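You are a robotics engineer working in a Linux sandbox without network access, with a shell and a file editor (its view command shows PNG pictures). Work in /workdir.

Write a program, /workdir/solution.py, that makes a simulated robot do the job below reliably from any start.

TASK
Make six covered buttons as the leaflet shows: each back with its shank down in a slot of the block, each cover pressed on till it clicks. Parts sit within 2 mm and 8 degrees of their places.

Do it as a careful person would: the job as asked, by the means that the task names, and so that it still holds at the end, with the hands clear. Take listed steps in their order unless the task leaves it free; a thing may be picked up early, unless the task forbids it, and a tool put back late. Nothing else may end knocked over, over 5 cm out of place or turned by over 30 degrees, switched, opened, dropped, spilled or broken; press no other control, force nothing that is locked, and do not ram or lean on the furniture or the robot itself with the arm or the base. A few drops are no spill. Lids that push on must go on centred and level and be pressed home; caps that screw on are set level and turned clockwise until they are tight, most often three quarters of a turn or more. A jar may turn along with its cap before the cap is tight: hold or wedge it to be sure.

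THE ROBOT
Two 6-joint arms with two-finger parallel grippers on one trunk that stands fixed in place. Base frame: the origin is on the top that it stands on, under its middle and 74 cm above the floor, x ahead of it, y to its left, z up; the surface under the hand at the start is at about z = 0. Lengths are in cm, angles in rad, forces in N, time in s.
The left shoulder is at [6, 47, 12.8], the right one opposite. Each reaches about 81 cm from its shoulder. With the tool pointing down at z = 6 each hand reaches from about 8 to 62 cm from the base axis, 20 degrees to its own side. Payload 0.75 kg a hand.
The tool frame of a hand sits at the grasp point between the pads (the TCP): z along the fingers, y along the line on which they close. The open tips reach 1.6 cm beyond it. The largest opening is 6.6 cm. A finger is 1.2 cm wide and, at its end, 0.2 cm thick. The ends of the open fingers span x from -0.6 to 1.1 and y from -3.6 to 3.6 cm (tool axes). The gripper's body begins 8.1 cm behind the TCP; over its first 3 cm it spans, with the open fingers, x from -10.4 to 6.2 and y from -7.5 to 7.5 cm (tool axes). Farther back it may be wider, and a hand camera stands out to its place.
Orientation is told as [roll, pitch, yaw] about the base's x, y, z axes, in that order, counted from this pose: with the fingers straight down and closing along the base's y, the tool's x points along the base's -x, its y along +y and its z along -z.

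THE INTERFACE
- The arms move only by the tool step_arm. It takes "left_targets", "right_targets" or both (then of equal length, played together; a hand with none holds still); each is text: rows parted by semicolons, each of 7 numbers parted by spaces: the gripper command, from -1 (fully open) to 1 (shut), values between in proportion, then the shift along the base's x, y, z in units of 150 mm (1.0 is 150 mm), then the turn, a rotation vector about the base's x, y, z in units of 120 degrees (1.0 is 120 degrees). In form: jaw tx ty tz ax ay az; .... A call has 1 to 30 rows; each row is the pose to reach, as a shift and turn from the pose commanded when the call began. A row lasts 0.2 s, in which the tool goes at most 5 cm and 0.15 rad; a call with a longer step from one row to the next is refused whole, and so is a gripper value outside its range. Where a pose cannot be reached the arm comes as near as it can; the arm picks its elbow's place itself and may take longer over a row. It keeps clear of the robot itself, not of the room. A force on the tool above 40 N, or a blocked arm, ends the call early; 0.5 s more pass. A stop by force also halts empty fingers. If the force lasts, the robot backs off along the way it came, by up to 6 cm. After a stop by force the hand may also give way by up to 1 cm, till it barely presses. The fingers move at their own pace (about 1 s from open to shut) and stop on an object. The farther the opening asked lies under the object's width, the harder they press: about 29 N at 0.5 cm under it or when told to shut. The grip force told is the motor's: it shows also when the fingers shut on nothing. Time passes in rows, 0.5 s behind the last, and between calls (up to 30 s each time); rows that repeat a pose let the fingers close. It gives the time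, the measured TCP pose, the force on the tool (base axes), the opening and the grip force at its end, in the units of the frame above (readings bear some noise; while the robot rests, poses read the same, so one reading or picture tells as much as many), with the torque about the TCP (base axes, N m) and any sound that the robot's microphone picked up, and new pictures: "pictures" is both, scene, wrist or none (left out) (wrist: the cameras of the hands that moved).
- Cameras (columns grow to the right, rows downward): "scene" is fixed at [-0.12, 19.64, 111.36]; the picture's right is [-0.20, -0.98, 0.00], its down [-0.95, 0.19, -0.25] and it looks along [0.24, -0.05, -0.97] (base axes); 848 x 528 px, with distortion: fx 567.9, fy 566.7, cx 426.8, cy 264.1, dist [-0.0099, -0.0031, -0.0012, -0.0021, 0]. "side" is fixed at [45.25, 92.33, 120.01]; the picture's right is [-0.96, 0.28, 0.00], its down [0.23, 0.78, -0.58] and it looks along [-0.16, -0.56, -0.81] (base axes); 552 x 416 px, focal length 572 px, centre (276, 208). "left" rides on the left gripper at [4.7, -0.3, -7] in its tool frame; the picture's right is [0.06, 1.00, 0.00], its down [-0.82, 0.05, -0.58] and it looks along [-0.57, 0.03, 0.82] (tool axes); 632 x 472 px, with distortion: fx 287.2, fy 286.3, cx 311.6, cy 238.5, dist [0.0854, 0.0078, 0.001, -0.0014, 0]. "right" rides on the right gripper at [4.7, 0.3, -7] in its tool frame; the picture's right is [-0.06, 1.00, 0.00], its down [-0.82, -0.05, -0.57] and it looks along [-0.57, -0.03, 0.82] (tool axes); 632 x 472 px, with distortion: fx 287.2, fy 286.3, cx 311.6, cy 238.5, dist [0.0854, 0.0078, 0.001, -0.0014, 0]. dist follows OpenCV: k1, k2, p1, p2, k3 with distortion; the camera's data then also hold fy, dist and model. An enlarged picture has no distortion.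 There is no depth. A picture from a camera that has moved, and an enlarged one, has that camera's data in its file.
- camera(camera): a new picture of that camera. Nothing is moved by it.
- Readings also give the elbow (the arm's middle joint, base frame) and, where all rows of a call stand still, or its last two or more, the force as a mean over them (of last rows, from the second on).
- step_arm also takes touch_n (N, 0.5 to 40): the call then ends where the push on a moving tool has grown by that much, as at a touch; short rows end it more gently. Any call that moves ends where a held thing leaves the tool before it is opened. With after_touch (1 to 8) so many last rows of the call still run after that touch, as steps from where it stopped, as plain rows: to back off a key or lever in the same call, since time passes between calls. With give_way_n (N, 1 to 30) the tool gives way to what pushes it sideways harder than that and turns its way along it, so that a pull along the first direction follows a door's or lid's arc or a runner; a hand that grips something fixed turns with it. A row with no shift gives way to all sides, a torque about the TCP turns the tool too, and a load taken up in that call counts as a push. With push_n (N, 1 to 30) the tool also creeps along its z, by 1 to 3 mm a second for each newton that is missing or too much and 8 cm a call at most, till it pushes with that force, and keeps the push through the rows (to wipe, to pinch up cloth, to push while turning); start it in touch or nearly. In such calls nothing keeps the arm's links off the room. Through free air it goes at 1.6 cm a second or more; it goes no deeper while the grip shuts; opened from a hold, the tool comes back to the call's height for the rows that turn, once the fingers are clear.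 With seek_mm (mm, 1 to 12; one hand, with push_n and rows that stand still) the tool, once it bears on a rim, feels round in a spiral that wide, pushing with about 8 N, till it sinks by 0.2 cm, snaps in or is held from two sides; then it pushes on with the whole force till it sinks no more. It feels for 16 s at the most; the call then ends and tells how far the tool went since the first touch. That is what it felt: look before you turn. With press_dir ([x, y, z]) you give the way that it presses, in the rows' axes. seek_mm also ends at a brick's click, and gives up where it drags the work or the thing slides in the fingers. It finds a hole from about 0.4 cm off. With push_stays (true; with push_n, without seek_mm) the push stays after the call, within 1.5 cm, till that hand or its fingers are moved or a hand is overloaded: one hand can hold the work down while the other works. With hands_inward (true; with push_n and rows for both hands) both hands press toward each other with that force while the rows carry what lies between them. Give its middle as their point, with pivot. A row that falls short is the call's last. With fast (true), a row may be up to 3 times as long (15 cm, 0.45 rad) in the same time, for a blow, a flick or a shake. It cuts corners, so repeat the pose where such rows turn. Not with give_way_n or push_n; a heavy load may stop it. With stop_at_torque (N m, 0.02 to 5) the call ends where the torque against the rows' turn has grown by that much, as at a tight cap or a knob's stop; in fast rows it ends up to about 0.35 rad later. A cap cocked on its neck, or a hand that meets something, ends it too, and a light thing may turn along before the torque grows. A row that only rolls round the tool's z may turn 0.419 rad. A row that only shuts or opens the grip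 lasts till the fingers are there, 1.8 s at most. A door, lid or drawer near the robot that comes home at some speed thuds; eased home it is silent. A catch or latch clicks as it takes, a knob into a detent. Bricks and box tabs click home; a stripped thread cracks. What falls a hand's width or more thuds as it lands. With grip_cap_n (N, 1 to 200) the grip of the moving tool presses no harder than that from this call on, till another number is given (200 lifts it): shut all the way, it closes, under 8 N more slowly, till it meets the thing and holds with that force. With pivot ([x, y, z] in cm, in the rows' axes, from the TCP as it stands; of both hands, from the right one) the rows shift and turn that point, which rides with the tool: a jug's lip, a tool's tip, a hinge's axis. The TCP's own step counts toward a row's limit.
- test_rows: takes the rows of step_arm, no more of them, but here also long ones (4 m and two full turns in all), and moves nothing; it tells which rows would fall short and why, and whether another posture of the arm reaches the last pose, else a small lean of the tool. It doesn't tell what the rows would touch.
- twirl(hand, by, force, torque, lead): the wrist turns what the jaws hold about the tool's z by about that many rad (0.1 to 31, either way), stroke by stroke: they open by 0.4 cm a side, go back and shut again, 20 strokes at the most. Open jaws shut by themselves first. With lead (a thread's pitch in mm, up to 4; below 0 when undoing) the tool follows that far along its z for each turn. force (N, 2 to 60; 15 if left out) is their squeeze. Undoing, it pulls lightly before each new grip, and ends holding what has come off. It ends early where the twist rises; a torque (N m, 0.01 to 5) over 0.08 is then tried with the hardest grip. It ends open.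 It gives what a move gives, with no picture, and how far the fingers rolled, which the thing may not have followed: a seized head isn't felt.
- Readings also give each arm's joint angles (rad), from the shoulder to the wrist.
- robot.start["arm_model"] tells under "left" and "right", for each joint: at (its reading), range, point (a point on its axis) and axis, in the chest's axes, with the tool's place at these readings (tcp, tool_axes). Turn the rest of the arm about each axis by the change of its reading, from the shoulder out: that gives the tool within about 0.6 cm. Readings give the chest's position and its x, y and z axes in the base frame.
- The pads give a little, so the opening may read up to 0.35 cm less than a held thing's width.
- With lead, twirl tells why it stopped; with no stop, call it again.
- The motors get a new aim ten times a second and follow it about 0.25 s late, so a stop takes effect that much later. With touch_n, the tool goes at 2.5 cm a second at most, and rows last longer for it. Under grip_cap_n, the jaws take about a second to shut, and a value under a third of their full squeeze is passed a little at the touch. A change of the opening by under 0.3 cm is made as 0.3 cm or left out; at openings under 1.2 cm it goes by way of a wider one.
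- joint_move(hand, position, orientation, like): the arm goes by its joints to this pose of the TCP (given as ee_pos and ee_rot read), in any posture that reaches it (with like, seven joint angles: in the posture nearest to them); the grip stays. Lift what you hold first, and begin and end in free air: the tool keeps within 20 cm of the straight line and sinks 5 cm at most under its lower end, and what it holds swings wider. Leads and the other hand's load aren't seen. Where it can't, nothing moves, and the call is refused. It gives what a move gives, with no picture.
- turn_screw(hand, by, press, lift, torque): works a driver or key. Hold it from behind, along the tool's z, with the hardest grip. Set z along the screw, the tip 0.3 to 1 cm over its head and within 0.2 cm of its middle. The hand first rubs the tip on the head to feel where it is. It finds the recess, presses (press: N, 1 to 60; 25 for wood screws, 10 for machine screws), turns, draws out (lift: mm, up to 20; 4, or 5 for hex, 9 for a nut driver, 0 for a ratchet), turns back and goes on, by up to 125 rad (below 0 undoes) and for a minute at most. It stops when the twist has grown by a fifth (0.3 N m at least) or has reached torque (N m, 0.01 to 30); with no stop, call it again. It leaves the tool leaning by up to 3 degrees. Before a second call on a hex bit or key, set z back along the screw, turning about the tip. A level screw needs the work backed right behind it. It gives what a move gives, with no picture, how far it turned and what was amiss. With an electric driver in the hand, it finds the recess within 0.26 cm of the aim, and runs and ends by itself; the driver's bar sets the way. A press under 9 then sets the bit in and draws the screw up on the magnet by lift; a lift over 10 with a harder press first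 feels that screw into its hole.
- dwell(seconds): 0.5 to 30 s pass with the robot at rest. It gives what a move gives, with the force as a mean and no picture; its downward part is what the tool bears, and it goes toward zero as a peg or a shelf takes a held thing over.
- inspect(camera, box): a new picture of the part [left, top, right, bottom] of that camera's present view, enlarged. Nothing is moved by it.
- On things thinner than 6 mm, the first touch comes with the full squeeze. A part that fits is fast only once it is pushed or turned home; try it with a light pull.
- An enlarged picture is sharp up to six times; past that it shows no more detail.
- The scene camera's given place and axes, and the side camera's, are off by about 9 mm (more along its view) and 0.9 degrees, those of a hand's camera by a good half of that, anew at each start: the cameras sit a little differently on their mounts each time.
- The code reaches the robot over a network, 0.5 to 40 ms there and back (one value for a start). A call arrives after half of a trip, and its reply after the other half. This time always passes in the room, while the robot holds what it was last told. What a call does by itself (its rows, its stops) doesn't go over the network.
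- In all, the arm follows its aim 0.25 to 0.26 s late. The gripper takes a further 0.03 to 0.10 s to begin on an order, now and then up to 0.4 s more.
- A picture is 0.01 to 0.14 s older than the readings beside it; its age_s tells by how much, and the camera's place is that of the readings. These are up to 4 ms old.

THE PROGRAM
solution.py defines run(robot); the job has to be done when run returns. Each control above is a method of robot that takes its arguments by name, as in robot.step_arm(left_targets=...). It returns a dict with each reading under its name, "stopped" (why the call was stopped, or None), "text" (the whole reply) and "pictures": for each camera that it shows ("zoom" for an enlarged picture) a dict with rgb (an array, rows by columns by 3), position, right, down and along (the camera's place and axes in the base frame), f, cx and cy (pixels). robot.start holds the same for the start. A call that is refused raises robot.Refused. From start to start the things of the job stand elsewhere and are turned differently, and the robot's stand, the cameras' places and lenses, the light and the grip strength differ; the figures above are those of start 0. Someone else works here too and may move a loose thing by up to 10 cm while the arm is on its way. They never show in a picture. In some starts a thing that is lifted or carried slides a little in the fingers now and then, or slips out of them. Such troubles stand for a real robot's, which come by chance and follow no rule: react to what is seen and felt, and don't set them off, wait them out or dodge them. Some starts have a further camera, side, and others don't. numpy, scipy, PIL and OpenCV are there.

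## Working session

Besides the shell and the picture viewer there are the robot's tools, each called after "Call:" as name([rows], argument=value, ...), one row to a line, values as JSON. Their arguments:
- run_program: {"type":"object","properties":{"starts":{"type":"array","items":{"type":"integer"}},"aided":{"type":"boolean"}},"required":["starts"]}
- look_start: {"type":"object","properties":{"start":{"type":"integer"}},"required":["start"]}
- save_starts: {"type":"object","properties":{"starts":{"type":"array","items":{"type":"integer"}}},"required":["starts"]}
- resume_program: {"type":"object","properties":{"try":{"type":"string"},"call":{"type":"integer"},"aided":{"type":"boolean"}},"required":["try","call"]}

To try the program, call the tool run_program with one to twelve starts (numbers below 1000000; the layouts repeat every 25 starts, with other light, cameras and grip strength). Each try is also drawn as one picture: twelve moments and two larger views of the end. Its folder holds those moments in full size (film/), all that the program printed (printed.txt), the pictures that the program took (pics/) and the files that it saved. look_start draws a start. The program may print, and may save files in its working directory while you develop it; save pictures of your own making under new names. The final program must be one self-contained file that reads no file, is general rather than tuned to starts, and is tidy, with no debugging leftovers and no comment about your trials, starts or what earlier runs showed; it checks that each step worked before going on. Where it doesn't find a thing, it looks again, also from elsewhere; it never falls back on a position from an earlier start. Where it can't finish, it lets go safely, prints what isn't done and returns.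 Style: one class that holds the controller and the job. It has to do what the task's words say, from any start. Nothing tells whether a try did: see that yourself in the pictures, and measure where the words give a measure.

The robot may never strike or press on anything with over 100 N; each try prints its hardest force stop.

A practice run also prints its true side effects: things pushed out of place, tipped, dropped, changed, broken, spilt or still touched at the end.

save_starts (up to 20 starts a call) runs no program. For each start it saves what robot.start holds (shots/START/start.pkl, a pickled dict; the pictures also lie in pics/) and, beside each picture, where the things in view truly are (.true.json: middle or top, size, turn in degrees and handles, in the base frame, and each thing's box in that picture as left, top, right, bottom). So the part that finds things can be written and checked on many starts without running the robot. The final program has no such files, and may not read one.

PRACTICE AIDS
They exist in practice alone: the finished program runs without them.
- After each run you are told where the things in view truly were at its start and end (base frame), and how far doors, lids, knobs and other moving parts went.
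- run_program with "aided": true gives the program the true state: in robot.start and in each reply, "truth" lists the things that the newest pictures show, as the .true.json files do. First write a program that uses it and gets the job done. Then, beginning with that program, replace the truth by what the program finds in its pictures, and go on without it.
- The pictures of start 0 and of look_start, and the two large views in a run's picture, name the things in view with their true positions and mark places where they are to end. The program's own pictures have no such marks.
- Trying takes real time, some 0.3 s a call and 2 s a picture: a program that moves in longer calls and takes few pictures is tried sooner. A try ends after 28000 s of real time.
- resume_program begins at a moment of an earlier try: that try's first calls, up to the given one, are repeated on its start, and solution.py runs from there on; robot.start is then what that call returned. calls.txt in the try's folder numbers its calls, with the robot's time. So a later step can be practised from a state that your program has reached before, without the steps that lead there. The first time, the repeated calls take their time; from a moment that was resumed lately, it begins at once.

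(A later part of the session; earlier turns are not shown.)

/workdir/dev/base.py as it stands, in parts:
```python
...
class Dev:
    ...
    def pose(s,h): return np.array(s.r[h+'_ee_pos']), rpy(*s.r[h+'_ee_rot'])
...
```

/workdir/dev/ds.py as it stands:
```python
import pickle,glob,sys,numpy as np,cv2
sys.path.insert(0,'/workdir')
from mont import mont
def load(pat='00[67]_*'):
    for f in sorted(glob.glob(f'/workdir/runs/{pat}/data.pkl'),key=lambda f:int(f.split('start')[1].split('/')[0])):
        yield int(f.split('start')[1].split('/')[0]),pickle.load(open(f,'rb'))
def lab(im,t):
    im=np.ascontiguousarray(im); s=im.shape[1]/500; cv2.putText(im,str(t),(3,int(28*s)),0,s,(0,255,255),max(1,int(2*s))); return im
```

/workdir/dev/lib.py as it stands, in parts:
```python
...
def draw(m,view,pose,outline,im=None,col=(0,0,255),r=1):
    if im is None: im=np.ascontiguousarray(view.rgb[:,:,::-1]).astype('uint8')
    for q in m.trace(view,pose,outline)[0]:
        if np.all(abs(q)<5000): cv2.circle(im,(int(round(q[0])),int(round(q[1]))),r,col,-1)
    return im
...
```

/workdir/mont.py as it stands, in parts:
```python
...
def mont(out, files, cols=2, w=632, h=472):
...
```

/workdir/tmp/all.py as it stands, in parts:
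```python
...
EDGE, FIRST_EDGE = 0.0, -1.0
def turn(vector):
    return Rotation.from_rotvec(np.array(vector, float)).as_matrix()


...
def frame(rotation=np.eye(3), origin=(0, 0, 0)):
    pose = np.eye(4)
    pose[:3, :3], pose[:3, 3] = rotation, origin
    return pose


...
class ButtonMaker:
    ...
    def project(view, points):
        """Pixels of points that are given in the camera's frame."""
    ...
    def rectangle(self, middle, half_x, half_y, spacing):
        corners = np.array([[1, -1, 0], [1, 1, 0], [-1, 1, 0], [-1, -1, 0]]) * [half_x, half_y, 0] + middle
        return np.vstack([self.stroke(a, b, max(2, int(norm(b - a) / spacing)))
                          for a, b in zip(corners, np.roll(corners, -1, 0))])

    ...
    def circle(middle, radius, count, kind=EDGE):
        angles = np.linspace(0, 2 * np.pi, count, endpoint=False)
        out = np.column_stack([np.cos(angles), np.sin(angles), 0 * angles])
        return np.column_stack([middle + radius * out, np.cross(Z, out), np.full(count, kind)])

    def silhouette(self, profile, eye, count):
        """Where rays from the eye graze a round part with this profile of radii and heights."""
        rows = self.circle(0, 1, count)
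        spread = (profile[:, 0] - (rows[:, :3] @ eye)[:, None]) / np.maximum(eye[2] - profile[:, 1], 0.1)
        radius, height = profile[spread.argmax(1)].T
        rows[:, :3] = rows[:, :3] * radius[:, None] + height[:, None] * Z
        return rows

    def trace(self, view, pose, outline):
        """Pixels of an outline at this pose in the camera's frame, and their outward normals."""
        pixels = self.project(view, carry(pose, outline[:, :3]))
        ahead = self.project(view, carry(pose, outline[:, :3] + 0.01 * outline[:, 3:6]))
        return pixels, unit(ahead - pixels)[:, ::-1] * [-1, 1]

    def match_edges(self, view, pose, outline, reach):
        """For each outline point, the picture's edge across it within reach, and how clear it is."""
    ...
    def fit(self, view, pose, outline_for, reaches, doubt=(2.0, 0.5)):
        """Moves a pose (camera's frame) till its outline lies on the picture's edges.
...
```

View /workdir/tmp/m.png

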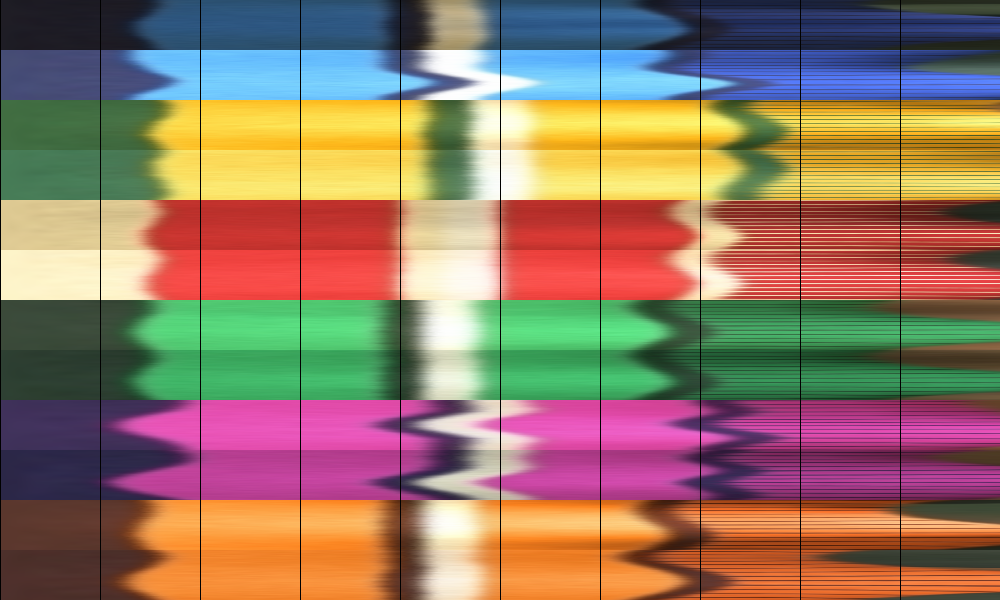

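```bash
cd /workdir && cat > dev/meas_parts2.py <<'E'
from lib import *
from scipy.sparse import lil_matrix
V0=pickle.load(open('/workdir/tmp/partviews.pkl','rb'))
m=ButtonMaker.__new__(ButtonMaker)
def cover(sh,R,eye,stage=2):
    rd,ri,ro,rr,zi,zo,zr,z1,a,z2,z0=sh
    o=[m.circle(0,rd*R,24,FIRST_EDGE),m.circle(zi*Z,ri*R,48,FIRST_EDGE)]
    if stage>0: o+=[m.circle(zr*Z,rr*R,60,FIRST_EDGE),m.silhouette(np.array([[R,z0],[R,z1],[a*R,z2],[rr*R,zr]]),eye,90)]
    if stage>1: o+=[m.circle(zo*Z,ro*R,48)]
    return np.vstack(o)
def back(sh,R,eye,stage=2):
    c,zc,hx,hy=sh
    o=[m.rectangle(0,.14,.8,.09),m.circle(0,R-c,90,FIRST_EDGE)]; o[0][:,:2]*=[hx/.14,hy/.8]
    if stage>1: o+=[m.circle(zc*Z,R,90)]
    return np.vstack(o)
ims=[]
for kind,R,fn,sh in[('back',2,back,[.13,-.13,.14,.8]),('back',1.5,back,[.13,-.13,.14,.8]),('cover',2.2,cover,[.14,.385,.48,.65,-.04,-.07,-.15,-.6,.88,-.35,-1.35]),('cover',1.7,cover,[.14,.385,.48,.65,-.04,-.07,-.15,-.6,.88,-.35,-1.35])]:
    V=[v for v in V0 if kind in v.t['name'] and v.t['size'][0]==2*R and v.t['tilt']==0]; sh=np.array(sh); k=len(sh)
    for v in V:
        px=v.focal[0]/v.T[2,3]
        v.T=m.fit(v,v.T,lambda e:fn(sh,R,e,0),[.25*px,.15*px],(1,.02)).pose
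        v.T=m.fit(v,v.T,lambda e:fn(sh,R,e,1),[.15*px,.08*px],(1,.02)).pose
    for it in range(3):
        for v in V:
            v.f=m.fit(v,v.T,lambda e:fn(sh,R,e),[4,3],(1,.1)); v.T=v.f.pose; v.m=m.match_edges(v,v.T,fn(sh,R,inv(v.T)[:3,3]),5-it)
        def F(z):
            out=[]
            for i,v in enumerate(V):
                x=z[k+6*i:k+6+6*i]; T=frame(turn(x[3:])@v.T[:3,:3],v.T[:3,3]+x[:3]); r=((m.trace(v,T,fn(z[:k],R,inv(T)[:3,3]))[0]-v.m[0])*v.m[1]).sum(1)*v.m[2]/.7
                out+=[np.sign(r)*np.sqrt(np.log1p(r*r))]
            return np.concatenate(out)
        n=len(V[0].m[0]); S=lil_matrix((n*len(V),k+6*len(V))); S[:,:k]=1
        for i in range(len(V)): S[n*i:n*i+n,k+6*i:k+6+6*i]=1
        z=least_squares(F,np.r_[sh,np.zeros(6*len(V))],jac_sparsity=S,x_scale='jac',max_nfev=15).x; sh=z[:k]
        for i,v in enumerate(V): x=z[k+6*i:k+6+6*i]; v.T=frame(turn(x[3:])@v.T[:3,:3],v.T[:3,3]+x[:3])
    print(kind,R,sh,np.median(abs(F(z*(np.arange(len(z))<k)))))
    print(np.round([v.f.share for v in V],2)); print('tilt',np.round([np.degrees(np.arccos((v.pose@v.T)[2,2])) for v in V],1)); print('dz',np.round([(v.pose@v.T)[2,3]-v.t['foot_top_z'][1] for v in V],2))
    for v in sorted(V,key=lambda v:v.f.share)[:3]:
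        im=draw(m,v,v.T,fn(sh,R,inv(v.T)[:3,3])); u=m.project(v,v.T[:3,3]); ims.append(cv2.getRectSubPix(im,(330,330),tuple(map(float,u))))
mont('/workdir/tmp/m.png',ims,6,300,300)
E
cd dev; time python3 meas_parts2.py
```

```text
back 2 [ 0.142 -0.159  0.152  0.804] 0.16007343075104147
[0.93 0.9  0.89 0.93 0.92 0.52 0.94 0.87 0.97 0.87 0.91 0.93 0.88 0.9  0.94 0.88 0.92 0.88 0.95 0.9  0.96 0.92 0.92]
tilt [3.1 3.1 3.  0.5 0.5 7.9 4.1 4.3 3.4 2.6 2.  4.7 4.8 5.9 2.2 2.3 2.2 0.5 1.9 1.1 1.1 1.  0.6]
dz [-0.03  0.04 -0.4   0.02  0.06  0.18  0.36  0.05  0.05  0.05 -0.27  0.16  0.04  0.27 -0.05  0.09  0.16  0.06 -0.14  0.21  0.12  0.03  0.08]
back 1.5 [ 0.143 -0.159  0.152  0.802] 0.13861732904438762
[0.91 0.87 0.98 0.93 0.87 0.98 0.97 0.92 0.95 0.96 0.92 0.91 0.94 0.97 0.91 0.94 0.93 0.88 0.88 0.93 0.91 0.97 0.9  0.94 0.87]
tilt [3.2 3.3 0.5 2.1 3.4 4.1 3.4 3.2 3.3 2.5 2.6 4.6 4.8 2.5 2.4 2.7 0.7 1.  0.3 2.  1.6 0.8 1.5 1.5 1.8]
dz [-0.01  0.03  0.05 -0.01 -0.22  0.08  0.06 -0.35  0.08  0.07  0.03  0.11  0.09  0.12  0.16  0.04  0.08  0.13  0.12  0.58  0.24  0.12  0.03  0.06 -0.01]
cover 2.2 [ 0.141  0.373  0.467  0.644 -0.038 -0.058 -0.133 -0.603  0.975 -0.559 -1.354] 0.21383603490535824
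[0.97 0.97 0.98 0.97 0.9  0.97 0.97 0.78 0.91 0.98 0.94 0.96 0.98 0.93 0.95 0.95 0.97]
tilt [1.6 1.5 0.5 3.  3.  4.1 0.9 3.2 3.9 2.2 1.2 5.2 2.2 0.6 1.5 1.2 1. ]
dz [-0.02 -0.09  0.02  0.03  0.34  0.54 -0.01  0.4   0.02  0.26 -0.03  0.31 -0.14 -0.06 -0.03  0.14  0.09]
cover 1.7 [ 0.141  0.377  0.471  0.645 -0.039 -0.056 -0.13  -0.613  0.961 -0.402 -1.331] 0.13508186138286205
[0.98 0.99 0.99 0.98 0.98 0.99 0.88 0.96 0.97 0.99 0.99 0.99 0.99 0.99 0.99 0.99 0.95 0.98 0.98 0.98 0.99 0.98 0.98 0.98 0.99 0.97 0.99]
tilt [1.3 3.2 3.5 2.6 0.8 0.9 3.3 4.5 4.5 1.3 1.4 1.2 4.9 5.3 5.5 0.9 1.4 0.7 1.4 1.4 1.4 2.8 2.7 2.8 3.2 3.3 3.1]
dz [-0.06  0.07  0.11  0.11  0.    0.03  0.38  0.07  0.01  0.    0.    0.09  0.21  0.2   0.25 -0.03 -0.04  0.    0.26 -0.   -0.07  0.16  0.1   0.13  0.06  0.1  -0.01]
real	0m19.612s
user	0m19.500s
sys	0m0.292s
```

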